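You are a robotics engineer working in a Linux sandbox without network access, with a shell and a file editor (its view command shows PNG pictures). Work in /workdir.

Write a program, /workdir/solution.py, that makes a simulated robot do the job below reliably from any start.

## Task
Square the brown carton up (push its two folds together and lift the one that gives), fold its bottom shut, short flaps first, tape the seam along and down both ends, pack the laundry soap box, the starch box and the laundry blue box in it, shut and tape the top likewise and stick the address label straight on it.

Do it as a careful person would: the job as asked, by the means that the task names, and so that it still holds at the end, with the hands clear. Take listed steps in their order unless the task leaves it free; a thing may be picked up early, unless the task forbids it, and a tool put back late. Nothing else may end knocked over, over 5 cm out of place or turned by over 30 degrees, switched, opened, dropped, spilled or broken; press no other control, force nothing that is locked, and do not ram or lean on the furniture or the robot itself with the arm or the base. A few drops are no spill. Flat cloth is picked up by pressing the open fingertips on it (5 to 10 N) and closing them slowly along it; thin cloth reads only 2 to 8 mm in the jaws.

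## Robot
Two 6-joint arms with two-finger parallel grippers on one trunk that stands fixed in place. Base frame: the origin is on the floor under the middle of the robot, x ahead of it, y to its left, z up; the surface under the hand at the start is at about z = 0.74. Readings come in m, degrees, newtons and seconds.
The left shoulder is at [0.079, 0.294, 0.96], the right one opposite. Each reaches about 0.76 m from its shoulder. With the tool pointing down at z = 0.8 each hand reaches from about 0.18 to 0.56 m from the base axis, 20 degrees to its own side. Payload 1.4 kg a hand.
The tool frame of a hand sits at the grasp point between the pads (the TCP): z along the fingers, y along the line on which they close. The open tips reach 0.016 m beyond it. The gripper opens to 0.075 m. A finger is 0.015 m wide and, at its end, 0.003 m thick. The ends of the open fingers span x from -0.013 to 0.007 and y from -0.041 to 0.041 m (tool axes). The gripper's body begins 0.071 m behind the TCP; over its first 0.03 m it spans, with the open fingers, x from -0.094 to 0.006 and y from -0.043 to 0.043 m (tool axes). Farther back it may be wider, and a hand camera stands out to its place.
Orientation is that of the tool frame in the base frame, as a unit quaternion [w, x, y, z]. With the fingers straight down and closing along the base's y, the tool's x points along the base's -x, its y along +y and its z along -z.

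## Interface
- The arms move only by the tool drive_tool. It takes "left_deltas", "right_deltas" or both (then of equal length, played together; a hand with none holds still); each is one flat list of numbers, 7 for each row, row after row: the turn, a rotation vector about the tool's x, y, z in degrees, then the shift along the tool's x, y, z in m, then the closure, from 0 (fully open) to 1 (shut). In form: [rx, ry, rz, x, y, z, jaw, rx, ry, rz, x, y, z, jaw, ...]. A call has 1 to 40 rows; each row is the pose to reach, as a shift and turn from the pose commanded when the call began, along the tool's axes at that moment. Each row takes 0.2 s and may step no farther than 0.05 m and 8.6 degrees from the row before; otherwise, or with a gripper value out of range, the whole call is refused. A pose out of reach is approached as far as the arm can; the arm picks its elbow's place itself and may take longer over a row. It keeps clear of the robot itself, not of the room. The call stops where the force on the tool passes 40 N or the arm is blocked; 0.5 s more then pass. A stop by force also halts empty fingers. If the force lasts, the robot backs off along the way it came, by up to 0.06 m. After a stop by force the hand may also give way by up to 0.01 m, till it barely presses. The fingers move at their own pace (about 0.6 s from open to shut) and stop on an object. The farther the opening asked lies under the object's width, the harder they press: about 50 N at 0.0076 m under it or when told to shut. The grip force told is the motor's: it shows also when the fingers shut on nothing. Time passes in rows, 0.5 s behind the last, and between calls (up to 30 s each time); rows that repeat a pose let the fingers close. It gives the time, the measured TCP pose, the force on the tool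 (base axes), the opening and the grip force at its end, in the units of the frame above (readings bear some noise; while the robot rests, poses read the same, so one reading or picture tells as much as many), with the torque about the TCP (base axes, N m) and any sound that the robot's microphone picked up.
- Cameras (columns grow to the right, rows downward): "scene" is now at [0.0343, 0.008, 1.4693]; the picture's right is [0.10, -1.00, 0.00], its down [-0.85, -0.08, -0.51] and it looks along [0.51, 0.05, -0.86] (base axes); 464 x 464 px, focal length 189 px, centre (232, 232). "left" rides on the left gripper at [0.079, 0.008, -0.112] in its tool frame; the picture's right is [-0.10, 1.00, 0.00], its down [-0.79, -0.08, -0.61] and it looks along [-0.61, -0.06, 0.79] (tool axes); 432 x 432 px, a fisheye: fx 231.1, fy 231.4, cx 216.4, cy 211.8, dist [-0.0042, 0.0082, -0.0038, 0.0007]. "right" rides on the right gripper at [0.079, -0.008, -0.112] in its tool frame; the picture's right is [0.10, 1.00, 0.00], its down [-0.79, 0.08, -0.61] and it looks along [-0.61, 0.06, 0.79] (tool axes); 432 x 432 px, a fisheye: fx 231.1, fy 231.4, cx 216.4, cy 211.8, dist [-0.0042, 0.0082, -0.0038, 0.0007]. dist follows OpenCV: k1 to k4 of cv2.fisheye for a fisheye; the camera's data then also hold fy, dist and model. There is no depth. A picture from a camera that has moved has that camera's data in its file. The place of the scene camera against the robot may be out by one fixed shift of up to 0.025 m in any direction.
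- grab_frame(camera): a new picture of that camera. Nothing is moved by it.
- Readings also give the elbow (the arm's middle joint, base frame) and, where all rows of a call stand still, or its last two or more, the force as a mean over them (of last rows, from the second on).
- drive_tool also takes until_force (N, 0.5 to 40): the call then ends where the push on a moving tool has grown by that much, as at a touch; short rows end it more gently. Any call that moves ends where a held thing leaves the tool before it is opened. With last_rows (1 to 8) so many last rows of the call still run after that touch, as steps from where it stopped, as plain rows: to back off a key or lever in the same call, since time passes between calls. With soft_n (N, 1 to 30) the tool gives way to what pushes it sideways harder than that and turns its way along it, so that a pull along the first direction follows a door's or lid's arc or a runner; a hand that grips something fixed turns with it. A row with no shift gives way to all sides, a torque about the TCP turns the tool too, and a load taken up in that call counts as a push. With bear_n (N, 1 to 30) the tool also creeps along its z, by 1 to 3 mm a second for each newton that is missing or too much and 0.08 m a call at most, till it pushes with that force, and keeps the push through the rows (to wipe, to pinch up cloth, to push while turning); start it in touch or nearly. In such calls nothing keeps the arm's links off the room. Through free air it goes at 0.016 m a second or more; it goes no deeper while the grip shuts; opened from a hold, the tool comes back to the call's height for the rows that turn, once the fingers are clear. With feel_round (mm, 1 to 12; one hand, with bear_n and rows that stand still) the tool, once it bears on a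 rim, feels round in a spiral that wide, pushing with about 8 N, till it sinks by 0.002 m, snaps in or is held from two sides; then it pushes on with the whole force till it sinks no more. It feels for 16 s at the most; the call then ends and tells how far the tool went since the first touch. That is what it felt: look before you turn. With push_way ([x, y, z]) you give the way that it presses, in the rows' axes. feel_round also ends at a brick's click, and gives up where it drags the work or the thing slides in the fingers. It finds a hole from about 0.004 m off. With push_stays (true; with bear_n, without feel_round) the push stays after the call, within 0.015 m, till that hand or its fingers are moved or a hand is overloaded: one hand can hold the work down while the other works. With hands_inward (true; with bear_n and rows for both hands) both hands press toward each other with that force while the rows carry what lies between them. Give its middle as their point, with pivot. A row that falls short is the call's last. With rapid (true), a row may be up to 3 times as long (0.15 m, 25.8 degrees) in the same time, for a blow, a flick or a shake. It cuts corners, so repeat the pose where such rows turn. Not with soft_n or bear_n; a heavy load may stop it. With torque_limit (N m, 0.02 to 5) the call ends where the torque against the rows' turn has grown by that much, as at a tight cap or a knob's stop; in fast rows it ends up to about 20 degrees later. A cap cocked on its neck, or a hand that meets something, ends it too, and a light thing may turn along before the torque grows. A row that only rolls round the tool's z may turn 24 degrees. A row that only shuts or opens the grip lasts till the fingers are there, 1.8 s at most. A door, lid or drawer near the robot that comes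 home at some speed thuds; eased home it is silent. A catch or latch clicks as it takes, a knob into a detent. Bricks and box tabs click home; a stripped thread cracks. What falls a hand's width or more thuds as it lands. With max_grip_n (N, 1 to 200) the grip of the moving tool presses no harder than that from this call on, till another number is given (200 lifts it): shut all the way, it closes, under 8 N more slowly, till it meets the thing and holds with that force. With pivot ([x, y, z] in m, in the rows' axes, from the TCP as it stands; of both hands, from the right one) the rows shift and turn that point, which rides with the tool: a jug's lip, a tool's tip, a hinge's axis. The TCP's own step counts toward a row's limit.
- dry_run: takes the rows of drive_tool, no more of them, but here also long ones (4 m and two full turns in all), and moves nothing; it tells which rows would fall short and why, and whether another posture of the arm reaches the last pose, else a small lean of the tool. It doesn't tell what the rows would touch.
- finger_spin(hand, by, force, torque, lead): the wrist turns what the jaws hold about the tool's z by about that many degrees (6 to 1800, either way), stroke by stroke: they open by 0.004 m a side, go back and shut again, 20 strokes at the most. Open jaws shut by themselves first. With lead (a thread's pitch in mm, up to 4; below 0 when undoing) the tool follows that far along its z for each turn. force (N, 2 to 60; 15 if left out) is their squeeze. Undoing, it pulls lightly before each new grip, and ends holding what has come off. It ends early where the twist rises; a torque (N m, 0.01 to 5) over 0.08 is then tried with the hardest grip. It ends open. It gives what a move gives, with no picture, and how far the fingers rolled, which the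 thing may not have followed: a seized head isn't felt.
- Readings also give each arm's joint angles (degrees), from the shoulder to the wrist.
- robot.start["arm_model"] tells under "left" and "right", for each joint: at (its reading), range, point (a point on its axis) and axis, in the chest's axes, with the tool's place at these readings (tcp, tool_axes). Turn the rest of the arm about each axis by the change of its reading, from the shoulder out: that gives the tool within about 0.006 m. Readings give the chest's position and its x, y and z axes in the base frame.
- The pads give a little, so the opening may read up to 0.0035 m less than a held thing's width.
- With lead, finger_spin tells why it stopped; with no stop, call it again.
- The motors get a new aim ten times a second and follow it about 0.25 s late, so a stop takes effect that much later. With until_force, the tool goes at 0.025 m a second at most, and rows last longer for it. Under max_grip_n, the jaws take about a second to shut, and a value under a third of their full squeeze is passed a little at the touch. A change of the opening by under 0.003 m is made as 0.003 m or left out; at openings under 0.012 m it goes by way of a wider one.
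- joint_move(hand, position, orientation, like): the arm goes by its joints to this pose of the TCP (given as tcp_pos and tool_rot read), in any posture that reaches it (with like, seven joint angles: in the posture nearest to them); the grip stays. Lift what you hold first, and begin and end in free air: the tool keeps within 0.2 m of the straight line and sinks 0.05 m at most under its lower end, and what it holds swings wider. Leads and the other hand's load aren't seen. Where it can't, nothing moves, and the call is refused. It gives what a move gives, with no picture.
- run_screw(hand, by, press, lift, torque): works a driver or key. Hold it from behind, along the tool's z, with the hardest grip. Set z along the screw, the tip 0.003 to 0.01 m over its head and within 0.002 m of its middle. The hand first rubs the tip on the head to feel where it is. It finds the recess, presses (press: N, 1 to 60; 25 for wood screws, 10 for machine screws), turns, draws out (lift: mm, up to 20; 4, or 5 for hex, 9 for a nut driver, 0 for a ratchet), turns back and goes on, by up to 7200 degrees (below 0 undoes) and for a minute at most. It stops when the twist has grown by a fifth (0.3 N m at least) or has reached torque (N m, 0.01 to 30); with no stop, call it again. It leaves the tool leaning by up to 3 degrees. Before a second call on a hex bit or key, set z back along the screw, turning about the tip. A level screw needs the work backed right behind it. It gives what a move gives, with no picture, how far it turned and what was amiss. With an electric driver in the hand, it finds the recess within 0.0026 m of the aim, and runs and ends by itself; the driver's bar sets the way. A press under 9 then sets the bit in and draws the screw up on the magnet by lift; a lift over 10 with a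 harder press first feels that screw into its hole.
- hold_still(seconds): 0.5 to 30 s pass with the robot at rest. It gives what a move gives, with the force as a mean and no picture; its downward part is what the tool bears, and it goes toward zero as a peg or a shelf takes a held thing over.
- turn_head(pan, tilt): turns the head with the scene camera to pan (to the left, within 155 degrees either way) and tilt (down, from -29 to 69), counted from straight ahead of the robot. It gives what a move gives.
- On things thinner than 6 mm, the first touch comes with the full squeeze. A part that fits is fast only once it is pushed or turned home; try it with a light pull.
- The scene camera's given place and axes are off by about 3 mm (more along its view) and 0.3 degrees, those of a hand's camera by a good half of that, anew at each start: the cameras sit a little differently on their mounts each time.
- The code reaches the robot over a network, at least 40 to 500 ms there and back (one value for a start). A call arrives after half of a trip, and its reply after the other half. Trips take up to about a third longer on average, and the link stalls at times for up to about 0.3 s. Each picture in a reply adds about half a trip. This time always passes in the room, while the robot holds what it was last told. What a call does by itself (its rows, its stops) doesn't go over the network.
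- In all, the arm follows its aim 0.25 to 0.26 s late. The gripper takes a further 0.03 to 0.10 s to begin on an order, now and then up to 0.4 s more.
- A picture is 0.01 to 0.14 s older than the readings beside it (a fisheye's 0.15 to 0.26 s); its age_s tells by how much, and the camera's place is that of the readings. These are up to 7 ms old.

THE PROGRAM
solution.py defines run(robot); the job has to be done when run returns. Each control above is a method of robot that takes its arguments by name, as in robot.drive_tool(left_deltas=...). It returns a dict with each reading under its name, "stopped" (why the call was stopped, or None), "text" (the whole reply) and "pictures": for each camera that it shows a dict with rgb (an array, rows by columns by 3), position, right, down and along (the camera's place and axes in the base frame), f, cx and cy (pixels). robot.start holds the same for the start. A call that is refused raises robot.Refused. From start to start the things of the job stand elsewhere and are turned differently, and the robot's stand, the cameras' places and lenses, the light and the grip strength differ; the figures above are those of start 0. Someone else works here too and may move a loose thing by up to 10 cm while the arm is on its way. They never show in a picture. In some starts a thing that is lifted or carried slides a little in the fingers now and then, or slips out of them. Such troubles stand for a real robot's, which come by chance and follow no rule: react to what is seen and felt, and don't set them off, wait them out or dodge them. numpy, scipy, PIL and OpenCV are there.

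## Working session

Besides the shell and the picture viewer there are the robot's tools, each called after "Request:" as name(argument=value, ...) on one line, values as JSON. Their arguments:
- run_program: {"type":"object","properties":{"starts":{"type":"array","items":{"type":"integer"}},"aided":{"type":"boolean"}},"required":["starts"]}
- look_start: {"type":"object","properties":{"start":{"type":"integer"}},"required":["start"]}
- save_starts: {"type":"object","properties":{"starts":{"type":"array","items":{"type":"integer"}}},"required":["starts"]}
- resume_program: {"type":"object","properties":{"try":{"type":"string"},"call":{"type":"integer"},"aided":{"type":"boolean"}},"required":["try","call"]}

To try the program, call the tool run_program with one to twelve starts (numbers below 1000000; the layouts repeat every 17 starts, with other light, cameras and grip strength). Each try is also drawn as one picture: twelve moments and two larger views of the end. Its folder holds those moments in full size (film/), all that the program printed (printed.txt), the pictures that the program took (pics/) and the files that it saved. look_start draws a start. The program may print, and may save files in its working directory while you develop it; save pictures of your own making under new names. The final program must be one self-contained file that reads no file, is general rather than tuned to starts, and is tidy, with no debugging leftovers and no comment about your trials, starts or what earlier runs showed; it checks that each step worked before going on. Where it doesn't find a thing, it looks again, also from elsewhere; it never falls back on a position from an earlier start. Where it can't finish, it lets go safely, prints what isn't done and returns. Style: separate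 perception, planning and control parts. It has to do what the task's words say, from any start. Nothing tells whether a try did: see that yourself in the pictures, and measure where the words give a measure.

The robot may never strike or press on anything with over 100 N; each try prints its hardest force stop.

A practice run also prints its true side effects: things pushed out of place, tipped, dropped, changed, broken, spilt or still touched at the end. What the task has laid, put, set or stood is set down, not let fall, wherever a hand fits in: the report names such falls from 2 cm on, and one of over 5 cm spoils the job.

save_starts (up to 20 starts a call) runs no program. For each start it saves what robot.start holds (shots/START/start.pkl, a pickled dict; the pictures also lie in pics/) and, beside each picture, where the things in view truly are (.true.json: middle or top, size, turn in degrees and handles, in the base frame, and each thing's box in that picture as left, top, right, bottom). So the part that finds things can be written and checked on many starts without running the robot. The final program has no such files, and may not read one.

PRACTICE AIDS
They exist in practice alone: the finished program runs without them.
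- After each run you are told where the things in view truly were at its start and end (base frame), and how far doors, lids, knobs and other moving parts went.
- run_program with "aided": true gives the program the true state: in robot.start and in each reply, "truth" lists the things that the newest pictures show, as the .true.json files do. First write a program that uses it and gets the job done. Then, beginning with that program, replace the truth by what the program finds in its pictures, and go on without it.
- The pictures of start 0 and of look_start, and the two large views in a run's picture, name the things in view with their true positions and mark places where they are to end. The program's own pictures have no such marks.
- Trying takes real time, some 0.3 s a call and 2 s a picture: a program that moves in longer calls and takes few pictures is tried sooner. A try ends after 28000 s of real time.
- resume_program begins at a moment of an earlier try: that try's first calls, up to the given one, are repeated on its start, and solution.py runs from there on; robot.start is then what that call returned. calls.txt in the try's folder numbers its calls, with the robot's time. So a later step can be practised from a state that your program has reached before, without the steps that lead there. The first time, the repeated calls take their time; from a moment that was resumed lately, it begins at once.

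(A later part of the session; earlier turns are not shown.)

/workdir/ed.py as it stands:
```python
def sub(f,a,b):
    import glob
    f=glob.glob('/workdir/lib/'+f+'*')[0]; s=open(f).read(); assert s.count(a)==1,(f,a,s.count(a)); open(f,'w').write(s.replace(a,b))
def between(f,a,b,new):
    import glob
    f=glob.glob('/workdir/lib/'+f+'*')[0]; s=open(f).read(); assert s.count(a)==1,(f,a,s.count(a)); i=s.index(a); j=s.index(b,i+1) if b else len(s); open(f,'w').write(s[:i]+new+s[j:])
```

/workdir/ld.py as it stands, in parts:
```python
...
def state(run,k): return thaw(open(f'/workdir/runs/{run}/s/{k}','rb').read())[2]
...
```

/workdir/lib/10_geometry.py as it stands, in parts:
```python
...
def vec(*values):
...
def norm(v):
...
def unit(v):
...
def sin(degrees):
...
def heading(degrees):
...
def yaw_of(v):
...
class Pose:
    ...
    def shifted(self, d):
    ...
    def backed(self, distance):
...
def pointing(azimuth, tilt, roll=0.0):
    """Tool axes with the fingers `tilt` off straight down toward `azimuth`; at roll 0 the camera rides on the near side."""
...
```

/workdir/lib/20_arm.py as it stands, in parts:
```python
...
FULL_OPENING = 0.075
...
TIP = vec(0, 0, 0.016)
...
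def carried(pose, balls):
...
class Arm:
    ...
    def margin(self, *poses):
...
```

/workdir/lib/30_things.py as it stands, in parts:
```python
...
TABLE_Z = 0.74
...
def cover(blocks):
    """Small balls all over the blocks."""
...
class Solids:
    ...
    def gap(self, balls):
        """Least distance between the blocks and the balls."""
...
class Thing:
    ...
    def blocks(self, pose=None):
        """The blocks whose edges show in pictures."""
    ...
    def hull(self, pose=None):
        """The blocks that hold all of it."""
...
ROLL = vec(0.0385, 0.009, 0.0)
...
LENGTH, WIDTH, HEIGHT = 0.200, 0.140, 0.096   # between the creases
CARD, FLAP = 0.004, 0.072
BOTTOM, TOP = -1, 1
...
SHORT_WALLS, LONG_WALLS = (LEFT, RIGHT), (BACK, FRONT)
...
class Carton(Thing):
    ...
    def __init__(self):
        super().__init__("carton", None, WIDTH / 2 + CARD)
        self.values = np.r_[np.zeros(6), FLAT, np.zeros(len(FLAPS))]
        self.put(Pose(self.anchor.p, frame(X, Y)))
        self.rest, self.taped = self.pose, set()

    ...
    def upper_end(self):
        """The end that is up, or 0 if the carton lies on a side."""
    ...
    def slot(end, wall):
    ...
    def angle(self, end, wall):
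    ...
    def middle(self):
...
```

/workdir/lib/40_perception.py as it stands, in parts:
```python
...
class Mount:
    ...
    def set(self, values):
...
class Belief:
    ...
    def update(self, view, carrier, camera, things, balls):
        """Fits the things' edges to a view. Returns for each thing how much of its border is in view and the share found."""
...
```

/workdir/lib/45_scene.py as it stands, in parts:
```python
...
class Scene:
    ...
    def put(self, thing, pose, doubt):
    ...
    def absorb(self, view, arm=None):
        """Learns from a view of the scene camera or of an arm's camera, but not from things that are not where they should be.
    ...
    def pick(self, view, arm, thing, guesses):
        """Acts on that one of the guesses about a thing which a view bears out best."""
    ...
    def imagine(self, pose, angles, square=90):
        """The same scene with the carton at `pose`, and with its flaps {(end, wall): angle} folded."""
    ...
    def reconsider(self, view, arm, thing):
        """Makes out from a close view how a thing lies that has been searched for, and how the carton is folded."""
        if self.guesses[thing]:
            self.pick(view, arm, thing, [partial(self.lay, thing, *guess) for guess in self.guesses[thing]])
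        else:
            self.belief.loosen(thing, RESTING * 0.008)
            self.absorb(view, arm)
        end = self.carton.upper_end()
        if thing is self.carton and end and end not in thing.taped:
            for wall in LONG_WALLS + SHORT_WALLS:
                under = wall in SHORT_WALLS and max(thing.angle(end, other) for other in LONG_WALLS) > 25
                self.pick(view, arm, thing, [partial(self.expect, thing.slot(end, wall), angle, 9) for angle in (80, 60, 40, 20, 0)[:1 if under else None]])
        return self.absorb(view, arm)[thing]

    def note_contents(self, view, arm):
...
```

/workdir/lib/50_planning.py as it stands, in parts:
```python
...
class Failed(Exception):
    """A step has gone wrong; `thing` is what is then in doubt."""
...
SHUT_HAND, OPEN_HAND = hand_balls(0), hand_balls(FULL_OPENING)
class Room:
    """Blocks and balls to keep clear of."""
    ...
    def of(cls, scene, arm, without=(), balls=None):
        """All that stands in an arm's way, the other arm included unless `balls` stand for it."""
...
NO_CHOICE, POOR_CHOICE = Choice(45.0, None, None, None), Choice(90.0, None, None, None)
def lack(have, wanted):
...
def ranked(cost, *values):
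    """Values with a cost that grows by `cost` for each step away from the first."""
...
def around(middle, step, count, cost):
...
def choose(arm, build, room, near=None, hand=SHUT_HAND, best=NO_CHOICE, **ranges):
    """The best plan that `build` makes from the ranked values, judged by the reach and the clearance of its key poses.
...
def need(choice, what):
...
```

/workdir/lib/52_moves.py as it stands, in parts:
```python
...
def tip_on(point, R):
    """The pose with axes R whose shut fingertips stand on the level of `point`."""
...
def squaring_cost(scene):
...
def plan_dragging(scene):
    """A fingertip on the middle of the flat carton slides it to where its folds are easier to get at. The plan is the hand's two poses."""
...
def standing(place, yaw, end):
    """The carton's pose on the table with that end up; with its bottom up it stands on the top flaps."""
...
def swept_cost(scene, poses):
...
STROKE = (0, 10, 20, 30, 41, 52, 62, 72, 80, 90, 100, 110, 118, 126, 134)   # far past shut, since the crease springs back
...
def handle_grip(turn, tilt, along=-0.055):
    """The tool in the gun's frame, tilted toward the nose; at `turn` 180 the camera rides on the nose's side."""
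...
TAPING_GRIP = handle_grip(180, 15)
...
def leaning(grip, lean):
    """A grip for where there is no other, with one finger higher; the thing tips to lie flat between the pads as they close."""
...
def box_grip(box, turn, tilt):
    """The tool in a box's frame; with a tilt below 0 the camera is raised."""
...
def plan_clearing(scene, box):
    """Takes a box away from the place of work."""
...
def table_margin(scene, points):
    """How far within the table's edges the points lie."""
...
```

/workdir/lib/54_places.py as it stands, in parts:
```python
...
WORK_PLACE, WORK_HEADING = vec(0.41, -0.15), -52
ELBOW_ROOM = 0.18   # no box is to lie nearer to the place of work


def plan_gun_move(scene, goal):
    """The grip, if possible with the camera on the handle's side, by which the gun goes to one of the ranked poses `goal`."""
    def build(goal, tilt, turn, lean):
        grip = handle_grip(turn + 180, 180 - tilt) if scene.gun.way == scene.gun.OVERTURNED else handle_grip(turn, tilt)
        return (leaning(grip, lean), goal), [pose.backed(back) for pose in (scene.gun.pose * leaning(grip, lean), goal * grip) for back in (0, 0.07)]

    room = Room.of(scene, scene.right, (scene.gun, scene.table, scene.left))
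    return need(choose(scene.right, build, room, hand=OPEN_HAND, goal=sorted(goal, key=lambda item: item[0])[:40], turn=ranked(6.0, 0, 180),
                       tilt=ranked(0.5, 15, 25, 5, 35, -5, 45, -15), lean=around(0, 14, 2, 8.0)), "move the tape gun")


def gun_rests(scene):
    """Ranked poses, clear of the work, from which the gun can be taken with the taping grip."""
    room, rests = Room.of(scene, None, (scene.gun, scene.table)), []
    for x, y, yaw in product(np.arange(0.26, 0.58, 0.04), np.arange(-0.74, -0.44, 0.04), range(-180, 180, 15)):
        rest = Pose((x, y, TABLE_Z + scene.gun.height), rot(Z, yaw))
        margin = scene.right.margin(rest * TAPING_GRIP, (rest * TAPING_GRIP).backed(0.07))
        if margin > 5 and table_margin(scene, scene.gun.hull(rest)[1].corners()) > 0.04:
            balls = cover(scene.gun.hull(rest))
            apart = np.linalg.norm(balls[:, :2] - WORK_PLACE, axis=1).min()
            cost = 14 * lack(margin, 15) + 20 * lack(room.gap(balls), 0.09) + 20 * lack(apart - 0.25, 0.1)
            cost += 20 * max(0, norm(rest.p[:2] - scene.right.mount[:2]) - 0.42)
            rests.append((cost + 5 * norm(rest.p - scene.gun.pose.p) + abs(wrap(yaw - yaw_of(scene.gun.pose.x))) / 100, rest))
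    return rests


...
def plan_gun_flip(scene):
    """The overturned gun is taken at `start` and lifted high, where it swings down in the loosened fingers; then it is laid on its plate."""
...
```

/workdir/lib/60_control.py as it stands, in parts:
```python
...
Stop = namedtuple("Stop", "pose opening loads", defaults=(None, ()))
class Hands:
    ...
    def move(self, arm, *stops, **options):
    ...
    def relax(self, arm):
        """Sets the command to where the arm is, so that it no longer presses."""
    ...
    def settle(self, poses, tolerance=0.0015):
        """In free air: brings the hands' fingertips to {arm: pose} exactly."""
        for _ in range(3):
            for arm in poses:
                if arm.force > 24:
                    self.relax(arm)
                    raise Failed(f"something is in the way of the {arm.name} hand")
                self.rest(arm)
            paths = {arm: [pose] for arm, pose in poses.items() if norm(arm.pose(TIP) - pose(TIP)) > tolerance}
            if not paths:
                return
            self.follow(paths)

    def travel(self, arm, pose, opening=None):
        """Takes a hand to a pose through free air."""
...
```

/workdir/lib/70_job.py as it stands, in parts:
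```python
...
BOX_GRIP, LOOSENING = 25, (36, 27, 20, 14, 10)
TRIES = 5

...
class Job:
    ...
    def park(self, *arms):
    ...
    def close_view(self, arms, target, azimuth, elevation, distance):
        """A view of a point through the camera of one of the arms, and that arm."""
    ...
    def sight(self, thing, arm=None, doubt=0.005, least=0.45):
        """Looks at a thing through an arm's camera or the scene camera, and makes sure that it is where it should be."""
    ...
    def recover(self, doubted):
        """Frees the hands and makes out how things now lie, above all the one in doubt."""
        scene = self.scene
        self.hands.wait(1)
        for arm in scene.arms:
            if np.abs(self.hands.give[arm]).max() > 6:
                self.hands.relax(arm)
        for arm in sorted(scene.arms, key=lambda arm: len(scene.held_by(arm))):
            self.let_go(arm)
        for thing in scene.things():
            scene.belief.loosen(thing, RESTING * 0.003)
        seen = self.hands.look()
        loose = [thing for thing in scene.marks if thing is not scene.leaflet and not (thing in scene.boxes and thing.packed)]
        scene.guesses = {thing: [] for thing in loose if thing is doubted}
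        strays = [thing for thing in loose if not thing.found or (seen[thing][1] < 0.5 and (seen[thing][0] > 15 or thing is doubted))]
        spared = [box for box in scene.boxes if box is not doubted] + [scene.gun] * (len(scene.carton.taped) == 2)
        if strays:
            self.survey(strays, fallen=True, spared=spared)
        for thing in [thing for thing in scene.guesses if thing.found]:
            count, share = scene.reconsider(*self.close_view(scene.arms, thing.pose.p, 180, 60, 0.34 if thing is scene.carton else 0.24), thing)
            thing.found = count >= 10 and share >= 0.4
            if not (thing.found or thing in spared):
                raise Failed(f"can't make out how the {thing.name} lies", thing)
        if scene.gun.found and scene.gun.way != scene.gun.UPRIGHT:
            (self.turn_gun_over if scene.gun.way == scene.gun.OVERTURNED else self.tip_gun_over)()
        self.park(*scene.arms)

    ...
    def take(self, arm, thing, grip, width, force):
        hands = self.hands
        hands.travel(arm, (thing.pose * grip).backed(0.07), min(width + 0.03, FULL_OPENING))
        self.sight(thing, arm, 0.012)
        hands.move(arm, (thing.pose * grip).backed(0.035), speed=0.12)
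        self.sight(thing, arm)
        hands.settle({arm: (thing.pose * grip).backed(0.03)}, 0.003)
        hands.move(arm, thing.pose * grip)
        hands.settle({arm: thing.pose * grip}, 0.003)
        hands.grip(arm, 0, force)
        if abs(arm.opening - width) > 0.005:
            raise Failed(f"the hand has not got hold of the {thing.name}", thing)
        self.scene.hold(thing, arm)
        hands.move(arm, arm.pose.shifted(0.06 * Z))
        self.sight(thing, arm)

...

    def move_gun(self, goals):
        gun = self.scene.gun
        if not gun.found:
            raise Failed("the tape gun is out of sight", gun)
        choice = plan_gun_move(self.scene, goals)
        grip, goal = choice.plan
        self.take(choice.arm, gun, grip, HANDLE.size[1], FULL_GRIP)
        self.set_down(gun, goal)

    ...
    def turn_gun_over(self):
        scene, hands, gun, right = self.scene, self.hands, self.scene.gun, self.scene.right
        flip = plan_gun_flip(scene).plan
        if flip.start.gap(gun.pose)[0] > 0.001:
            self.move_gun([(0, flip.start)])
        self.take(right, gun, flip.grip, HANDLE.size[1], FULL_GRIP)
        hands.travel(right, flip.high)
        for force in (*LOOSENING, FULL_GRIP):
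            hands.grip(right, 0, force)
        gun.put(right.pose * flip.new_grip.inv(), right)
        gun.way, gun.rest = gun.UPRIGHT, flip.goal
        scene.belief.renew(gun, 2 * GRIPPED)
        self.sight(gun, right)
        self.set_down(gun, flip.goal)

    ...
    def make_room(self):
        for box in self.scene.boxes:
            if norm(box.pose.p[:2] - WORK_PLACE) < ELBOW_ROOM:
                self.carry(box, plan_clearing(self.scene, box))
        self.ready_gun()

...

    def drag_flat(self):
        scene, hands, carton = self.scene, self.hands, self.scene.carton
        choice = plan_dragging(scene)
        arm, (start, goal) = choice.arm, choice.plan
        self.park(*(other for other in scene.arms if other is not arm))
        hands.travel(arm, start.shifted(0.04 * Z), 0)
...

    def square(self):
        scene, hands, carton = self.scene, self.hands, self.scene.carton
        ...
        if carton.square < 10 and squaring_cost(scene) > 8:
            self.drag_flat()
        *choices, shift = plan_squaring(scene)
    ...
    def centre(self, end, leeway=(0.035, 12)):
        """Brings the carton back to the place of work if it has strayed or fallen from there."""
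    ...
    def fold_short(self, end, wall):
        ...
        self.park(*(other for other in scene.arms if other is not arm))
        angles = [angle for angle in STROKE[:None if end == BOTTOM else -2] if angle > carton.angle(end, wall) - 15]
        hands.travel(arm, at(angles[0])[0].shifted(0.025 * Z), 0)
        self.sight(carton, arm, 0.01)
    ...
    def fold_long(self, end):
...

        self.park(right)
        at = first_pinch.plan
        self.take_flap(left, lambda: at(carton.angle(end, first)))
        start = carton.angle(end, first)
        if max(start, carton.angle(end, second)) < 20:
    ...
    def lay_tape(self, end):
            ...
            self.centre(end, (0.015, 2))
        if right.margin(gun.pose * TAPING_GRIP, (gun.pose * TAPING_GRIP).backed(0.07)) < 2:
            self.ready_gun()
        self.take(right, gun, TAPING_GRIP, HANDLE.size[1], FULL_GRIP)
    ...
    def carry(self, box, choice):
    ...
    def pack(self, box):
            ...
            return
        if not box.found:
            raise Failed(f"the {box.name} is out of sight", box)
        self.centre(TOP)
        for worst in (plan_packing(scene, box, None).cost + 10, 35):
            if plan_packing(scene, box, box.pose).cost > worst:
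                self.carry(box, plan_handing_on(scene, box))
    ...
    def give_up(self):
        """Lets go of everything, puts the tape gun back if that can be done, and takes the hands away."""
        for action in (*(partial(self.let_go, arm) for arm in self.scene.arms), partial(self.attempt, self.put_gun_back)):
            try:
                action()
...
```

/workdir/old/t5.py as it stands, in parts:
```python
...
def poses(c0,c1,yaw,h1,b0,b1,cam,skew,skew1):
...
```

```bash
cd /workdir; grep -n "^def \|^class \|^[A-Z_, ]* = " lib/52_moves.py lib/20_arm.py | cut -c1-200
```

```text
lib/52_moves.py:8:def tip_on(point, R):
lib/52_moves.py:13:TIP_CORNERS = TIP + np.array(list(product((-0.007, 0.007), (-0.003, 0.003), (0.0,))))
lib/52_moves.py:16:OVERBEND = 137   # the carton is pushed so far past square that it springs back to square
lib/52_moves.py:19:def plan_squaring(scene):
lib/52_moves.py:76:def squaring_cost(scene):
lib/52_moves.py:83:def plan_dragging(scene):
lib/52_moves.py:105:def standing(place, yaw, end):
lib/52_moves.py:110:def swept_cost(scene, poses):
lib/52_moves.py:115:def pinch(skew, camera, along, height):
lib/52_moves.py:120:def upper_wall(carton):
lib/52_moves.py:127:def plan_turn(scene, end, goal):
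lib/52_moves.py:163:def plan_sliding(scene, end, goal):
lib/52_moves.py:181:def crease_moment(wall, angle):
lib/52_moves.py:185:FINGER_BACK = unit((-0.045, 0, -0.05))
lib/52_moves.py:186:STROKE = (0, 10, 20, 30, 41, 52, 62, 72, 80, 90, 100, 110, 118, 126, 134)   # far past shut, since the crease springs back
lib/52_moves.py:187:SPRING = 0.0105   # N m for each degree by which a folded long flap is pushed on
lib/52_moves.py:188:HALF_SHUT = 44   # a long flap at this angle keeps the short ones down
lib/52_moves.py:191:def plan_stroke(scene, end, wall):
lib/52_moves.py:202:            R = rot(hinge.y, side) @ pointing(yaw_of(hinge.y), -tilt, roll)
lib/52_moves.py:214:def plan_flap_pinch(scene, end, wall, blocks, lasts):
lib/52_moves.py:230:def plan_holding(scene, end, wall, balls):
lib/52_moves.py:246:PRESS_ARM = 0.052   # how far from its crease a long flap is pressed
lib/52_moves.py:249:def plan_press(scene, end, wall, balls):
lib/52_moves.py:256:            R = pointing(yaw_of(-(carton.pose * carton.hinge(end, wall)).y) + turn, lean)
lib/52_moves.py:266:def long_walls(carton):
lib/52_moves.py:271:def plan_long_flaps(scene, end):
lib/52_moves.py:281:def seam_of(carton, end):
lib/52_moves.py:287:def within_span(carton, end):
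lib/52_moves.py:292:def plan_pincer(scene, end):
lib/52_moves.py:315:def plan_touch(scene, arm, balls, **ranges):
lib/52_moves.py:325:def plan_view(scene, arms, target, azimuth, elevation, distance):
lib/52_moves.py:341:def gun_at(seam, x, z, lean):
lib/52_moves.py:346:GUN_KEYS = ((0.135, -0.03, 14), (0.116, -0.045, 11), (0.1, 0.018, 13), (0.025, 0.012, 20), (-0.035, 0.012, 28),
lib/52_moves.py:350:def handle_grip(turn, tilt, along=-0.055):
lib/52_moves.py:355:TAPING_GRIP = handle_grip(180, 15)
lib/52_moves.py:358:def gun_sweep(scene, end, keys):
lib/52_moves.py:364:def plan_anchor(scene, end):
lib/52_moves.py:372:HANGING = 60   # the angle at which the carton hangs from the two fingertips that lay it over
lib/52_moves.py:375:def plan_squeeze(scene):
lib/52_moves.py:396:                R = frame(cos(inward) * along - sin(inward) * outward, camera * cross(along, outward))
lib/52_moves.py:413:BOX_DEPTH, BOX_DROP, PACKING_TILT = 0.012, 0.01, -15
lib/52_moves.py:414:SLOTS = (vec(-0.04, 0.0), vec(0.047, 0.029), vec(0.047, -0.03))
lib/52_moves.py:417:def leaning(grip, lean):
lib/52_moves.py:422:def box_grip(box, turn, tilt):
lib/52_moves.py:427:def box_width(box, turn):
lib/52_moves.py:434:def plan_packing(scene, box, pose):
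lib/52_moves.py:444:        R = rot(X, side * lean) @ rot(Z, turn + 180 * (slot[0] > 0) + side * splay)
lib/52_moves.py:460:def plan_carry(scene, box, start, goal, cost, best):
lib/52_moves.py:475:def free_spots(scene, box):
lib/52_moves.py:484:def plan_clearing(scene, box):
lib/52_moves.py:492:def plan_handing_on(scene, box):
lib/52_moves.py:507:def table_margin(scene, points):
lib/52_moves.py:515:def plan_label(scene):
lib/52_moves.py:524:        R = frame(cos(tilt) * heading(90 + yaw) - sin(tilt) * Z, camera * heading(yaw))
lib/52_moves.py:537:def plan_label_press(scene, place, balls):
lib/20_arm.py:7:FULL_OPENING = 0.075
lib/20_arm.py:8:UPPER_ARM, FOREARM, FOREARM_CRANK, WRIST_LINK = 0.264, 0.2523, 13.76, 0.074
lib/20_arm.py:9:TCP_FROM_WRIST = vec(0.044, 0.0, 0.1663)
lib/20_arm.py:10:TIP = vec(0, 0, 0.016)
lib/20_arm.py:11:JOINT_LOW = vec(-148, -88, 2, -88, 2, -118)
lib/20_arm.py:12:JOINT_HIGH = vec(173, 118, 175, 88, 178, 118)
lib/20_arm.py:13:JOINT_STIFFNESS = vec(4.2, 4.2, 4.2, 0.24, 0.24, 0.2)   # N m per degree
lib/20_arm.py:16:def hand_balls(opening):
lib/20_arm.py:29:def carried(pose, balls):
lib/20_arm.py:33:class Arm:
lib/20_arm.py:36:    SPREAD = vec(0.012, 0.006, 0.006, *[0.8] * 3, 0.7, 0.8, 0.8, 2.5, 1.8, 2.2, *[0.002] * 3, *[0.5] * 3)
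lib/20_arm.py:37:    DRIFT = vec(*[0.0005] * 3, *[0.0] * 3, 0.1, 0.15, 0.15, 0.5, 0.4, 0.4, *[0.0005] * 3, *[0.1] * 3)
lib/20_arm.py:87:        R = rot(z, -self.side * joints[5]) @ np.array([x, cross(z, x), z]).T
lib/20_arm.py:150:LINK_MIX = np.vstack([np.linspace([0.3, 0.7, 0, 0, 0, 0], [0, 1, 0, 0, 0, 0], 2), np.linspace([0, 0, 1, 0, 0, 0], [0, 0, 0, 1, 0, 0], 7),
lib/20_arm.py:152:LINK_RADII = np.r_[0.06, 0.07, np.linspace(0.06, 0.048, 7), 0.032, 0.032, 0.04]
```

```bash
cd /workdir; sed -n 1,14p lib/52_moves.py; sed -n 74,104p lib/52_moves.py; sed -n 313,370p lib/52_moves.py; sed -n 410,541p lib/52_moves.py; sed -n 14,31p lib/20_arm.py
```

```text
# ============================================================================
# Planning: the moves of the job. A plan gives poses from what is known when it is called.
# ============================================================================


def tip_on(point, R):
    """The pose with axes R whose shut fingertips stand on the level of `point`."""
    return tool_at(point + (0.007 * abs(R[2, 0]) + 0.003 * abs(R[2, 1])) * Z, R, TIP)


TIP_CORNERS = TIP + np.array(list(product((-0.007, 0.007), (-0.003, 0.003), (0.0,))))



def squaring_cost(scene):
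    try:
        return max(choice.cost for choice in plan_squaring(scene)[:2])
    except Failed:
        return POOR_CHOICE.cost


def plan_dragging(scene):
    """A fingertip on the middle of the flat carton slides it to where its folds are easier to get at. The plan is the hand's two poses."""
    carton, others, shifts = scene.carton, Room.of(scene, None, (scene.carton, scene.table)), []
    for shift in product(np.arange(-0.09, 0.04, 0.03), np.arange(-0.12, 0.07, 0.03), (0.0,)):
        goal = carton.pose.shifted(shift)
        behind_folds = carried(goal, np.array([(x, -0.03, 0, 0) for x in (LENGTH / 2 + 0.05, -LENGTH / 2 - WIDTH - 0.05)]))
        overhang = lack(table_margin(scene, cover(carton.blocks(goal))[:, :3]) + 0.06, 0.04)
        shifts.append((swept_cost(scene, [goal]) + 25 * lack(others.gap(behind_folds), 0.08) + 25 * overhang + 30 * norm(shift), vec(*shift)))
    shifts = [(cost + squaring_cost(scene.imagine(carton.pose.shifted(shift), {}, carton.square)), shift)
              for cost, shift in sorted(shifts, key=lambda item: item[0])[:6]]

    def build(shift, azimuth, tilt):
        pose = tip_on(carton.middle() + CARD * Z, pointing(azimuth, tilt))
        return (pose, pose.shifted(shift)), (pose, pose.shifted(0.04 * Z), pose.shifted(shift))

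    best = POOR_CHOICE
    for arm in scene.arms:
        best = choose(arm, build, Room.of(scene, arm, (carton, scene.table, *scene.arms)), best=best, shift=shifts,
                      azimuth=around(yaw_of(carton.middle() - arm.mount), 20, 2, 0.3), tilt=ranked(0.5, 15, 25, 35, 45))
    return need(best, "slide the flat carton")




def plan_touch(scene, arm, balls, **ranges):
    """A pose in which the shut fingertips stand on a point of the carton, with the arm clear of `balls`."""
    def build(point, azimuth, tilt, roll):
        pose = tip_on(point, pointing(azimuth, tilt, roll))
        return pose, (pose, pose.shifted(0.03 * Z))

    room = Room.of(scene, arm, (scene.carton, scene.gun, *scene.arms), balls)
    return need(choose(arm, build, room, Room(scene.carton.blocks()[:4]), best=POOR_CHOICE, **ranges), "press on the carton")


def plan_view(scene, arms, target, azimuth, elevation, distance):
    """A pose from which the camera of one of the arms sees a point from about that direction."""
    def build(arm, azimuth, elevation, distance, roll, aside):
        sight = -(cos(elevation) * heading(azimuth) + sin(elevation) * Z)
        camera = Pose(target - distance * sight, rot(sight, roll) @ frame(sight, heading(azimuth + 90)) @ rot(X, aside))
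        pose = camera * scene.lens[arm].inv()
        return pose, [pose]

    best = NO_CHOICE
    for arm in arms:
        best = choose(arm, partial(build, arm), Room.of(scene, arm, scene.arms), best=best, azimuth=around(azimuth, 20, 2, 1.0),
                      elevation=around(elevation, 12, 2, 1.0), distance=ranked(1.0, distance, distance + 0.04, distance + 0.08),
                      roll=around(0, 45, 4, 0.1), aside=ranked(0.3, -22, -32, -12))
    return need(best, "have a close look")


def gun_at(seam, x, z, lean):
    """The gun's pose with its roller at x, z of the seam's frame, leaning toward the near end."""
    return seam * tool_at(vec(x, 0, z), rot(Y, -lean) @ frame(-Y, -Z), ROLLER)


GUN_KEYS = ((0.135, -0.03, 14), (0.116, -0.045, 11), (0.1, 0.018, 13), (0.025, 0.012, 20), (-0.035, 0.012, 28),
            (-0.096, 0.012, 42), (-0.12, 0.005, 57), (-0.116, -0.055, 53), (-0.123, -0.06, 38))


def handle_grip(turn, tilt, along=-0.055):
    """The tool in the gun's frame, tilted toward the nose; at `turn` 180 the camera rides on the nose's side."""
    return Pose((along, HANDLE.pose.p[1], -0.002), pointing(0, tilt, turn))


TAPING_GRIP = handle_grip(180, 15)


def gun_sweep(scene, end, keys):
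    """Balls over the right arm and the gun at these places along the seam."""
    seam, load = seam_of(scene.carton, end), np.vstack([hand_balls(0.02), carried(TAPING_GRIP.inv(), scene.gun.balls())])
    return body_at(scene.right, [gun_at(seam, *key) * TAPING_GRIP for key in keys], load)


def plan_anchor(scene, end):
    """The left hand holds the carton down beside the tape while the gun goes down the near end."""
    seam = seam_of(scene.carton, end)
    points = [(cost, seam(vec(x, 0.054, 0))) for cost, x in ranked(0.5, -0.045, -0.065, -0.02)]
    return plan_touch(scene, scene.left, gun_sweep(scene, end, GUN_KEYS[3:]), point=points, azimuth=around(-100, 10, 3, 0.2),
                      tilt=ranked(0.7, 58, 65, 72), roll=around(0, 45, 1, 0.3))

    return best[1], [need(choice, "lay the carton over") for choice in best[2]]


BOX_DEPTH, BOX_DROP, PACKING_TILT = 0.012, 0.01, -15
SLOTS = (vec(-0.04, 0.0), vec(0.047, 0.029), vec(0.047, -0.03))


def leaning(grip, lean):
    """A grip for where there is no other, with one finger higher; the thing tips to lie flat between the pads as they close."""
    return grip.turned(rot(cross(grip.y, Z), lean), grip(0.008 * Z))


def box_grip(box, turn, tilt):
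    """The tool in a box's frame; with a tilt below 0 the camera is raised."""
    return tool_at((box.height - BOX_DEPTH) * Z, pointing(turn, tilt), TIP)


def box_width(box, turn):
    return box.parts()[0].size[1 if turn % 180 == 0 else 0]


Carry = namedtuple("Carry", "grip width above goal")


def plan_packing(scene, box, pose):
    """The right hand takes a box from `pose`, if that is given, to its place in the carton. `above` and `goal` give the box's poses."""
    carton, slot = scene.carton, SLOTS[scene.boxes.index(box)]
    width = box_width(box, 0)

    def inside():
        return Pose(carton.pose.p, seam_of(carton, TOP).R)

    def build(turn, tilt, lean, splay, swing):
        grip, side = box_grip(box, turn, tilt), np.sign(slot[1]) or 1
        R = rot(X, side * lean) @ rot(Z, turn + 180 * (slot[0] > 0) + side * splay)
        level = 1.5 * CARD + BOX_DROP - HEIGHT / 2 + box.height * cos(lean) + width / 2 * abs(sin(lean))
        above = Pose((slot[0], slot[1] / 2, HEIGHT / 2 + FLAP + box.height + 0.02), rot(X, swing) @ R)
        plan = Carry(grip, width, lambda: inside() * above, lambda: inside() * Pose((*slot, level), R))
        taking = [pose * grip, (pose * grip).backed(0.07), pose.shifted(0.06 * Z) * grip] if pose else []
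        if any(walls.gap(carried(key, OPEN_HAND)) < 0.015 for key in taking):
            return None, ()
        return plan, [plan.above().toward(plan.goal(), t) * grip for t in (0, 0.6, 1)] + taking

    walls = Room(carton.blocks())
    room, near = Room.of(scene, scene.right, (box, carton, scene.table, scene.left)), Room(carton.blocks() + [scene.table])
    return choose(scene.right, build, room, near, hand_balls(width + 0.006), turn=ranked(0, 0, 180), tilt=around(PACKING_TILT, 4, 1, 0.3),
                  lean=ranked(0.5, 8, 14, 3) if slot[1] else around(0, 7, 2, 0.7), splay=ranked(1.0, 5, 9) if slot[1] else [(0, 0)],
                  swing=around(0, 12, 1, 1.0))


def plan_carry(scene, box, start, goal, cost, best):
    """Takes a box from one place on the table to another, if that can be done better than `best`."""
    def build(flip, turn, tilt, lean):
        grip, place = box_grip(box, turn, tilt), goal.turned(rot(Z, flip))
        plan = Carry(leaning(grip, lean), box_width(box, turn), lambda: place.shifted(0.06 * Z), lambda: place)
        ends = (start * plan.grip, place * grip)
        return plan, (key for end in ends for key in (end, end.backed(0.07), end.shifted(0.06 * Z)))

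    turns = ranked(0, 0, 180) + [(3, 90), (3, 270)] * int(box_width(box, 90) < 0.065)
    for arm in scene.arms:
        best = choose(arm, build, Room.of(scene, arm, (box, scene.table, *scene.arms)), Room([scene.table]), OPEN_HAND, best,
                      flip=[(cost, 0), (cost, 180)], turn=turns, tilt=ranked(0.5, 10, 20, 0, 30, -10, 40, 50), lean=around(0, 12, 1, 12))
    return best


def free_spots(scene, box):
    """Ranked poses for a box on the table, the best of them between the two arms and well clear of other things."""
    room = Room.of(scene, None, (box, scene.table))
    spots = [Pose((x, y, box.pose.p[2]), rot(Z, yaw)) for x in np.arange(0.24, 0.55, 0.03) for y in np.arange(-0.48, 0.36, 0.03) for yaw in range(0, 180, 20)]
    spots = [(10 * norm(spot.p[:2] - (0.36, 0.02)) + 20 * lack(room.gap(cover(box.hull(spot))), 0.05), spot) for spot in spots
             if table_margin(scene, box.hull(spot)[0].corners()) > 0.025]
    return sorted((item for item in spots if item[0] < 15), key=lambda item: item[0])


def plan_clearing(scene, box):
    """Takes a box away from the place of work."""
    best = POOR_CHOICE
    for cost, spot in [item for item in free_spots(scene, box) if norm(item[1].p[:2] - WORK_PLACE) > ELBOW_ROOM + 0.05][:80]:
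        best = plan_carry(scene, box, box.pose, spot, cost, best)
    return need(best, f"take the {box.name}")


def plan_handing_on(scene, box):
    """Takes a box to a place from which the right hand can pack it, or at least to one from which that hand can take it there."""
    spots, ready, best = free_spots(scene, box), [], POOR_CHOICE
    for cost, spot in spots:
        if len(ready) < 60 and max(scene.right.margin(spot * box_grip(box, turn, PACKING_TILT)) for turn in (0, 180)) > 4:
            ready.append((cost + plan_packing(scene, box, spot).cost, spot))
    ready.sort(key=lambda item: item[0])
    for cost, spot in ready:
        best = plan_carry(scene, box, box.pose, spot, cost, best)
    for (cost, relay), (later, spot) in product(spots[:120], ready[:10:4]):
        if cost + later + 10 < best.cost:
            best = plan_carry(scene, box, box.pose, relay, plan_carry(scene, box, relay, spot, cost + later + 10, best).cost, best)
    return need(best, f"take the {box.name}")


def table_margin(scene, points):
    """How far within the table's edges the points lie."""
    return float(np.min(scene.table.size[:2] / 2 - np.abs(scene.table.pose.inv()(points)[:, :2])))


Labelling = namedtuple("Labelling", "grip place twist")


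def plan_label(scene):
    """The left hand takes the label's free end and lays it lengthwise on the top, toward the front wall as the leaflet shows.

    `grip` is the tool in the label's frame and `place` the label in the seam's; a label that is pinched aslant droops aside by `twist`.
    """
    carton, source, seam = scene.carton, scene.feeder.pose * LABEL.pose, seam_of(scene.carton, TOP)
    front = -np.sign(carton.pose.y @ seam.y)

    def build(side, yaw, tilt, camera):
        R = frame(cos(tilt) * heading(90 + yaw) - sin(tilt) * Z, camera * heading(yaw))
        grip = tool_at(vec(np.clip(yaw / 30, -1, 1) * 0.022, 0.009 - LABEL.size[1] / 2, 0), R, vec(0, 0, 0.012))
        place = Pose((0, side * 0.024, 0.001), rot(Z, -90))
        taking, laying = source * grip, seam * place * grip
        keys = [taking, taking.backed(0.04), laying, laying.backed(0.04), laying.shifted(0.07 * Z)]
        clear = walls.gap(body_at(scene.left, keys[:2], hand)) > 0.01
        return Labelling(grip, place, 0.6 * tilt * sin(yaw)) if clear else None, keys

    room, walls, hand = Room.of(scene, scene.left, (scene.feeder, carton, scene.right)), Room(carton.blocks()), hand_balls(0.026)
    return need(choose(scene.left, build, room, hand=hand, side=ranked(4.0, front, -front), yaw=around(0, 15, 3, 2.0),
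                       tilt=ranked(2.0, 14, 19, 24, 29), camera=ranked(0, 1, -1)), "take the label")


def plan_label_press(scene, place, balls):
    """The right hand's fingertips on the far half of the label."""
    spots = [(cost, place(y * Y)) for cost, y in ranked(1.0, 0.025, 0.04, 0.01)]
    return plan_touch(scene, scene.right, balls, point=spots, azimuth=around(yaw_of(place.p - scene.right.mount), 12, 5, 0.2),
                      tilt=ranked(0.7, 10, 25, 40, 50, 58), roll=[(0, 0)])


def hand_balls(opening):
    """Balls (x, y, z, radius in tool axes) that cover a hand, from the fingertips up."""
    balls = []
    for z, back, thickness in ((0.0145, -0.007, 0.003), (0.002, -0.018, 0.006), (-0.011, -0.03, 0.009), (-0.024, -0.043, 0.013),
                               (-0.037, -0.057, 0.017), (-0.049, -0.076, 0.021), (-0.061, -0.094, 0.024)):
        for x in np.linspace(0.008 - thickness / 2, back + thickness / 2, 2 + int(-back / 0.024)):
            balls += [(x, side * (opening + thickness) / 2, z, thickness / 2 + 0.001) for side in (-1, 1)]
    balls += [(x, y, -0.083, 0.014) for x in np.linspace(-0.082, -0.006, 4) for y in np.linspace(-0.032, 0.032, 4)]
    balls += [(-0.078, 0, -0.1, 0.018)] + [(-0.042, 0, z, 0.031) for z in np.linspace(-0.11, -0.19, 4)]
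    balls += [(x, 0, -0.12, 0.010) for x in (0.0, 0.02, 0.04, 0.06)] + [(0.086, 0, -0.121, 0.024)]
    return np.array(balls)


def carried(pose, balls):
    return np.column_stack([pose(balls[:, :3]), balls[:, 3]])
```

```bash
cd /workdir; grep -n -A6 "^def pointing\|^def tool_at" lib/10_geometry.py; sed -n 33,150p lib/20_arm.py | grep -n "def \|\"\"\"" ; cat dev.py ld.py | head -70; ls runs | tail -24; ls exp | tail -5
```

```text
139:def pointing(azimuth, tilt, roll=0.0):
140-    """Tool axes with the fingers `tilt` off straight down toward `azimuth`; at roll 0 the camera rides on the near side."""
141-    return rot(heading(azimuth + 90), -tilt) @ frame(-Z, heading(azimuth + 180 + roll))
142-
143-
144:def tool_at(point, R, spot):
145-    """The tool pose with axes R that has its own point `spot` at `point`."""
146-    return Pose(point - R @ spot, R)
2:    """An arm's kinematics. `values` tells how it truly stands against its readings: base, joints and tool."""
7:    def __init__(self, name):
16:    def set(self, values):
23:    def _solve(self, pose):
41:    def _links(self, joints):
45:        def lean(degrees):
58:    def solve(self, pose):
59:        """Joint readings for a true tool pose and their least distance from a limit (below 0: out of reach)."""
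64:    def margin(self, *poses):
67:    def eased(self, pose):
68:        """The pose, turned about the fingertips as little as brings it within reach."""
77:    def at(self, joints):
78:        """The true tool pose for joint readings."""
81:    def joints_read(self, reading):
84:    def reading_at(self, joints):
88:    def joints(self):
92:    def pose(self):
95:    def give(self, joints, loads):
96:        """How far the command must lie beyond the joints for the soft arm to exert the loads (force, point)."""
104:    def balls(self, joints, on_tool):
105:        """Balls that cover the arm, with the balls `on_tool` riding on its tool."""
114:    def body(self):
import glob,pickle,time,sys,os,json
for f in sorted(glob.glob('/workdir/lib/[0-8]*.py')): exec(compile(open(f).read(),f,'exec'))
np.set_printoptions(precision=3,suppress=True,linewidth=200)
def overlay(view,s=2):
    im=cv2.resize(np.uint8(view.rgb),None,fx=s,fy=s,interpolation=cv2.INTER_CUBIC); o=getattr(view,'outline',None)
    if o is not None:
        px=view.project(o.points([t.blocks() for t in o.things]))
        for p,m,b in zip(px,view.matched,o.border):
            cv2.circle(im,tuple(int(v*16) for v in (p+0.5)*s-0.5),16,((0,255,255) if b else (255,255,0)) if m>0.5 else (255,0,0) if b else (255,0,255),-1,cv2.LINE_AA,4)
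    return im
def save(name,rgb): cv2.imwrite('/workdir/v/'+name+'.png',np.ascontiguousarray(rgb[...,::-1]))
def grid(ims,cols):
    H=max(i.shape[0] for i in ims);W=max(i.shape[1] for i in ims)
    ims=[np.pad(i,((0,H-i.shape[0]),(0,W-i.shape[1]),(0,0))) for i in ims]
    while len(ims)%cols: ims.append(ims[0]*0)
    return np.vstack([np.hstack(ims[i:i+cols]) for i in range(0,len(ims),cols)])
NAMES={'blue tape gun':'tape gun','brown carton':'carton'}
def errors(S,truth):
    out={}
    for t in truth:
        for th in S.things():
            if th.name==NAMES.get(t['name'],t['name']):
                p=th.pose*th.wall(FRONT)[0] if th is S.carton else th.pose
                out[th.name]=np.r_[(p.p-t['centre'])*1000,wrap(yaw_of(p.x)-t['yaw'],th.symmetry)]
    return out
from dev import *
import dev, io, zlib
class SPY:
    say=staticmethod(print); roller=staticmethod(lambda *a:0)
dev.SPY=SPY
def thaw(b):
    u=pickle.Unpickler(io.BytesIO(zlib.decompress(b))); u.persistent_load=lambda n: None if n=='@robot' else getattr(dev,n); return u.load()
def shot(run,n):
    f=glob.glob(f'/workdir/runs/{run}/k/{n:03d}_*.pkl')[0]; P=pickle.load(open(f,'rb')); S=thaw(P['scene'])
    return S,View(P),{'left':S.left,'right':S.right}.get(f[:-4].split('_')[-1]),{t['name']:t for t in P['truth']}
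def state(run,k): return thaw(open(f'/workdir/runs/{run}/s/{k}','rb').read())[2]
def pic(run,n):
    f=glob.glob(f'/workdir/runs/{run}/pics/{n:03d}_*.png')[0]; P=json.load(open(f[:-4]+'.json')); P['rgb']=cv2.imread(f)[...,::-1]; return P,f[:-4].split('_')[-1]
def fresh(S):
    S.belief.cov[:]=0
    for u in (S.mount,*S.arms): u.set(np.zeros(len(u.SPREAD))); S.belief.renew(u,u.SPREAD)
    for a in S.arms: a.barred=[]
    for t in S.things(): S.belief.renew(t,RESTING*0.005)
094_start25
094_start26
094_start27
094_start30
095_start16
095_start18
095_start21
095_start22
095_start26
095_start27
095_start29
095_start31
097_start32
097_start33
097_start34
097_start35
097_start36
097_start37
097_start38
097_start39
097_start40
097_start41
097_start42
097_start43
x3.py
x30.py
x31.py
x4.py
x5.py
```

```bash
cd /workdir; cat runs/097_start40/printed.txt; sed -n 218,240p runs/097_start40/calls.txt | cut -c1-200; wc -l runs/097_start40/calls.txt; cat runs/097_start39/printed.txt
```

```text
Mishap: a move was stopped in row 5 (right hand): the held thing left the tool; the commanded pose is now the measured one
Mishap: the carton doesn't open
Mishap: a move was stopped in row 23 (right hand): the held thing left the tool; the commanded pose is now the measured one
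Mishap: no hand can move the tape gun
Mishap: no hand can move the tape gun
Mishap: no hand can move the tape gun
Mishap: no hand can move the tape gun
Could not tape the bottom: no hand can move the tape gun.
Mishap: no hand can move the tape gun
Mishap: no hand can move the tape gun
Mishap: something is in the way of the right hand
Mishap: something is in the way of the right hand
Mishap: the hand has not got hold of the tape gun
While clearing up: the hand has not got hold of the tape gun
Not done: tape the bottom; lay the carton over; stand the carton top up; pack the laundry soap box; pack the starch box; pack the laundry blue box; fold a short flap of the top; fold a short flap of the top; fold the long flaps of the top; tape the top; take the label; stick the label on; press the label down; put the tape gun back.
218 463.6 s drive_tool
219 463.8 s grab_frame
220 465.4 s drive_tool
221 471.2 s drive_tool
222 471.4 s grab_frame
223 477.8 s drive_tool
224 479.5 s hold_still
225 483.2 s drive_tool
226 484.1 s joint_move
227 489.1 s drive_tool
228 492.5 s drive_tool
229 492.7 s grab_frame
230 494.1 s turn_head
231 494.3 s grab_frame
232 496.4 s turn_head
233 501.6 s drive_tool
234 501.8 s grab_frame
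235 507.7 s drive_tool
236 510.0 s hold_still
237 510.2 s grab_frame
238 511.6 s turn_head
239 511.8 s grab_frame
240 513.9 s turn_head
318 runs/097_start40/calls.txt
Mishap: something is in the way of the right hand
Mishap: no hand can pack the starch box
Mishap: no hand can pack the starch box
Mishap: no hand can pack the starch box
Mishap: the starch box is not where it should be
Could not pack the starch box: the starch box is not where it should be.
Not done: pack the starch box; pack the laundry blue box; fold a short flap of the top; fold a short flap of the top; fold the long flaps of the top; tape the top; take the label; stick the label on; press the label down; put the tape gun back.
```

```bash
cd /workdir; cat > e_.py <<'EOF'
from ed import *
# flaps that have been worked on
sub('30','self.rest, self.taped = self.pose, set()','self.rest, self.worked, self.taped = self.pose, set(), set()   # the flaps that have been worked on, and the taped ends')
between('45','                under = wall in SHORT_WALLS','        return self.absorb(view, arm)[thing]','''                under = wall in SHORT_WALLS and max(thing.angle(end, other) for other in LONG_WALLS) > 25
                angles = (0,) if (end, wall) not in thing.worked else (80,) if under else (80, 60, 40, 20, 0)
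                self.pick(view, arm, thing, [partial(self.expect, thing.slot(end, wall), angle, 9) for angle in angles])
''')
sub('70','''        angles = [angle for angle in STROKE[:None if end == BOTTOM else -2] if angle > carton.angle(end, wall) - 15]
''','''        angles = STROKE[:None if end == BOTTOM else -2]
        carton.worked.add((end, wall))
''')
sub('70','''        self.park(right)
        at = first_pinch.plan
''','''        self.park(right)
        carton.worked.update(product([end], LONG_WALLS))
        at = first_pinch.plan
''')
sub('70','''            count, share = scene.reconsider(*self.close_view(scene.arms, thing.pose.p, 180, 60, 0.34 if thing is scene.carton else 0.24), thing)
''','''            elevation, distance = (60, 0.24) if thing is not scene.carton else (75 if thing.upper_end() else 60, 0.34)
            count, share = scene.reconsider(*self.close_view(scene.arms, thing.pose.p, 180, elevation, distance), thing)
''')
sub('70','TRIES = 5','TRIES = 7')
sub('70','''        hands = self.hands
        hands.travel(arm, (thing.pose * grip).backed(0.07), min(width + 0.03, FULL_OPENING))
        self.sight(thing, arm, 0.012)
''','''        hands, planned = self.hands, thing.pose
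        hands.travel(arm, (thing.pose * grip).backed(0.07), min(width + 0.03, FULL_OPENING))
        self.sight(thing, arm, 0.012)
        if thing.pose.gap(planned)[0] > 0.03:
            raise Failed(f"the {thing.name} has been moved", thing)
''')
sub('60','''                if arm.force > 24:
                    self.relax(arm)
''','''                if arm.force > 24:
                    arm.barred.append(arm.joints)
                    self.relax(arm)
''')
sub('52','0.6 * tilt * sin(yaw)','0.2 * tilt * sin(yaw)')
# dragging
between('52','def plan_dragging(scene):','def standing(','''def plan_dragging(scene, thing, point, shifts):
    """A fingertip on a point of a thing slides it by one of the ranked shifts. The plan is the hand's two poses."""
    def build(shift, azimuth, tilt):
        pose = tip_on(point, pointing(azimuth, tilt))
        return (pose, pose.shifted(shift)), (pose, pose.shifted(0.04 * Z), pose.shifted(shift))

    best = POOR_CHOICE
    for arm in scene.arms:
        best = choose(arm, build, Room.of(scene, arm, (thing, scene.table, *scene.arms)), best=best, shift=shifts,
                      azimuth=around(yaw_of(point - arm.mount), 20, 4, 0.3), tilt=ranked(0.5, 15, 25, 35, 45, 55))
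    return best


def plan_flat_dragging(scene):
    """Slides the flat carton to where its folds are easier to get at."""
    carton, others, shifts = scene.carton, Room.of(scene, None, (scene.carton, scene.table)), []
    for shift in product(np.arange(-0.09, 0.04, 0.03), np.arange(-0.12, 0.07, 0.03), (0.0,)):
        goal = carton.pose.shifted(shift)
        behind_folds = carried(goal, np.array([(x, -0.03, 0, 0) for x in (LENGTH / 2 + 0.05, -LENGTH / 2 - WIDTH - 0.05)]))
        overhang = lack(table_margin(scene, cover(carton.blocks(goal))[:, :3]) + 0.06, 0.04)
        shifts.append((swept_cost(scene, [goal]) + 25 * lack(others.gap(behind_folds), 0.08) + 25 * overhang + 30 * norm(shift), vec(*shift)))
    shifts = [(cost + squaring_cost(scene.imagine(carton.pose.shifted(shift), {}, carton.square)), shift)
              for cost, shift in sorted(shifts, key=lambda item: item[0])[:6]]
    return need(plan_dragging(scene, carton, carton.middle() + CARD * Z, shifts), "slide the flat carton")


''')
between('54','def plan_gun_move(scene, goal):','def gun_rests','''HARD_GRIP = 22   # from this cost of its best grip on, a thing is first slid to a better place


def gun_grip(gun, turn, tilt):
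    return handle_grip(turn + 180, 180 - tilt) if gun.way == gun.OVERTURNED else handle_grip(turn, tilt)


def grip_cost(scene, thing, pose, arms, grips):
    """How hard it is for the arms to get hold of a thing at `pose` by one of the ranked grips."""
    def build(grip):
        return grip, (pose * grip, (pose * grip).backed(0.07))

    best = NO_CHOICE
    for arm in arms:
        best = choose(arm, build, Room.of(scene, arm, (thing, scene.table, *scene.arms)), Room([scene.table]), OPEN_HAND, best, grip=grips)
    return best.cost


def plan_freeing(scene, thing):
    """Slides the gun or a box that is hard to get hold of to where that is easier; there is no plan if that isn't needed or doesn't help."""
    tilts = ranked(0.5, 15, 25, 5, 35, -5, 45)
    if thing is scene.gun:
        arms, grips = [scene.right], [(cost, gun_grip(thing, turn, tilt)) for cost, tilt in tilts for turn in (0, 180)]
        point = vec(*thing.pose(ROLL)[:2], TABLE_Z + 0.055)
    else:
        arms, grips = scene.arms, [(cost, box_grip(thing, turn, tilt)) for cost, tilt in tilts for turn in (0, 180)]
        point = thing.pose(thing.height * Z)
    now, others, shifts = grip_cost(scene, thing, thing.pose, arms, grips), Room.of(scene, None, (thing, scene.table)), []
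    if now < HARD_GRIP:
        return NO_CHOICE
    for azimuth, distance in product(range(0, 360, 30), (0.03, 0.06, 0.1, 0.15, 0.2)):
        way = [thing.pose.shifted(part * heading(azimuth)) for part in np.linspace(0, distance, 1 + round(distance / 0.01))]
        gaps = [others.gap(cover(thing.hull(pose))) for pose in way]
        if min(gaps) > min(gaps[0], 0.012) - 0.002 and table_margin(scene, way[-1](np.zeros((1, 3)))) > 0.05:
            shifts.append((grip_cost(scene, thing, way[-1], arms, grips) + 30 * distance + 8 * lack(gaps[-1], 0.04), distance * heading(azimuth)))
    return plan_dragging(scene, thing, point, [(cost, shift) for cost, shift in shifts if cost < now - 5])


def plan_gun_move(scene, goal):
    """The grip, if possible with the camera on the handle's side, by which the gun goes to one of the ranked poses `goal`."""
    def build(goal, tilt, turn, lean):
        grip = gun_grip(scene.gun, turn, tilt)
        return (leaning(grip, lean), goal), [pose.backed(back) for pose in (scene.gun.pose * leaning(grip, lean), goal * grip) for back in (0, 0.07)]

    room = Room.of(scene, scene.right, (scene.gun, scene.table, scene.left))
    return need(choose(scene.right, build, room, hand=OPEN_HAND, goal=sorted(goal, key=lambda item: item[0])[:40], turn=ranked(6.0, 0, 180),
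                       tilt=ranked(0.5, 15, 25, 5, 35, -5, 45, -15), lean=around(0, 14, 2, 8.0)), "move the tape gun")


''')
sub('54','''lie nearer to the place of work


HARD_GRIP''','''lie nearer to the place of work
HARD_GRIP''')
between('70','    def drag_flat(self):','    def square(self):','')
sub('70','''    def move_gun(self, goals):
        gun = self.scene.gun
        if not gun.found:
            raise Failed("the tape gun is out of sight", gun)
''','''    def drag(self, thing, choice):
        scene, hands = self.scene, self.hands
        arm, (start, goal) = choice.arm, choice.plan
        self.park(*(other for other in scene.arms if other is not arm))
        hands.travel(arm, start.shifted(0.04 * Z), 0)
        self.sight(thing, arm, 0.012)
        hands.settle({arm: start.shifted(0.01 * Z)}, 0.003)
        press, pull = (6 + thing.weight) * Z, (2 + 0.7 * thing.weight) * unit(goal.p - start.p + 1e-6 * X)
        hands.move(arm, *(Stop(pose, loads=[(share * pull - press, pose(TIP))]) for pose, share in ((start, 0), (start, 1), (goal, 1))), speed=0.04)
        hands.move(arm, goal, goal.shifted(0.05 * Z))
        scene.put(thing, thing.pose.shifted(goal.p - start.p), 0.015)
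        self.park(arm)
        self.sight(thing, None, 0.015)

    def free(self, thing):
        """Makes sure that the gun or a box lies where a hand can get hold of it."""
        if not thing.found:
            raise Failed(f"the {thing.name} is out of sight", thing)
        choice = plan_freeing(self.scene, thing)
        if choice.plan:
            self.drag(thing, choice)

    def move_gun(self, goals):
        gun = self.scene.gun
        self.free(gun)
''')
sub('70','            self.drag_flat()','            self.drag(carton, plan_flat_dragging(scene))')
sub('70','''        flip = plan_gun_flip(scene).plan
''','''        self.free(gun)
        flip = plan_gun_flip(scene).plan
''')
sub('70','''                self.carry(box, plan_clearing(self.scene, box))''','''                self.free(box)
                self.carry(box, plan_clearing(self.scene, box))''')
sub('70','''        if not box.found:
            raise Failed(f"the {box.name} is out of sight", box)
        self.centre(TOP)
''','''        self.centre(TOP)
        self.free(box)
''')
sub('70','''        if right.margin(gun.pose * TAPING_GRIP, (gun.pose * TAPING_GRIP).backed(0.07)) < 2:
''','''        if not gun.found or grip_cost(scene, gun, gun.pose, [right], [(0, TAPING_GRIP)]) > 12:
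''')
sub('70','''        for action in (*(partial(self.let_go, arm) for arm in self.scene.arms), partial(self.attempt, self.put_gun_back)):
''','''        freeing = [partial(self.let_go, arm) for arm in self.scene.arms]
        for action in (*freeing, partial(self.attempt, self.put_gun_back), *freeing):
''')
EOF
python3 e_.py
cat > t8.py <<'EOF'
from ld import *; from dev import *
import dev
for run in sorted(glob.glob('/workdir/runs/09[45]_*')):
    run=os.path.basename(run); out=run
    for k in (1,7,10,11,12,16,20):
        try: S=state(run,k).scene
        except Exception: continue
        for a in S.arms: a.barred=[]
        tilts = ranked(0.5, 15, 25, 5, 35, -5, 45)
        if k in (1,20): out+=f' g{k} {grip_cost(S,S.gun,S.gun.pose,[S.right],[(c, gun_grip(S.gun, u, t)) for c, t in tilts for u in (0, 180)]):.0f}'
        if k in (7,16): out+=f' T{k} {grip_cost(S,S.gun,S.gun.pose,[S.right],[(0,TAPING_GRIP)]):.0f}'
        for b in (S.boxes if k==1 else [S.boxes[k-10]] if 10<=k<=12 else []):
            out+=f' b{k} {grip_cost(S,b,b.pose,S.arms,[(c, box_grip(b, u, t)) for c, t in tilts for u in (0, 180)]):.0f}'
    print(out)
EOF
OMP_NUM_THREADS=1 python3 t8.py; nproc
```

```text
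2Traceback (most recent call last):
  File "/workdir/t8.py", line 10, in <module>
    if k in (1,20): out+=f' g{k} {grip_cost(S,S.gun,S.gun.pose,[S.right],[(c, gun_grip(S.gun, u, t)) for c, t in tilts for u in (0, 180)]):.0f}'
                                                                              ~~~~~~~~^^^^^^^^^^^^^
  File "/workdir/lib/54_places.py", line 13, in gun_grip
    return handle_grip(turn + 180, 180 - tilt) if gun.way == gun.OVERTURNED else handle_grip(turn, tilt)
                                                  ^^^^^^^
AttributeError: 'TapeGun' object has no attribute 'way'
```

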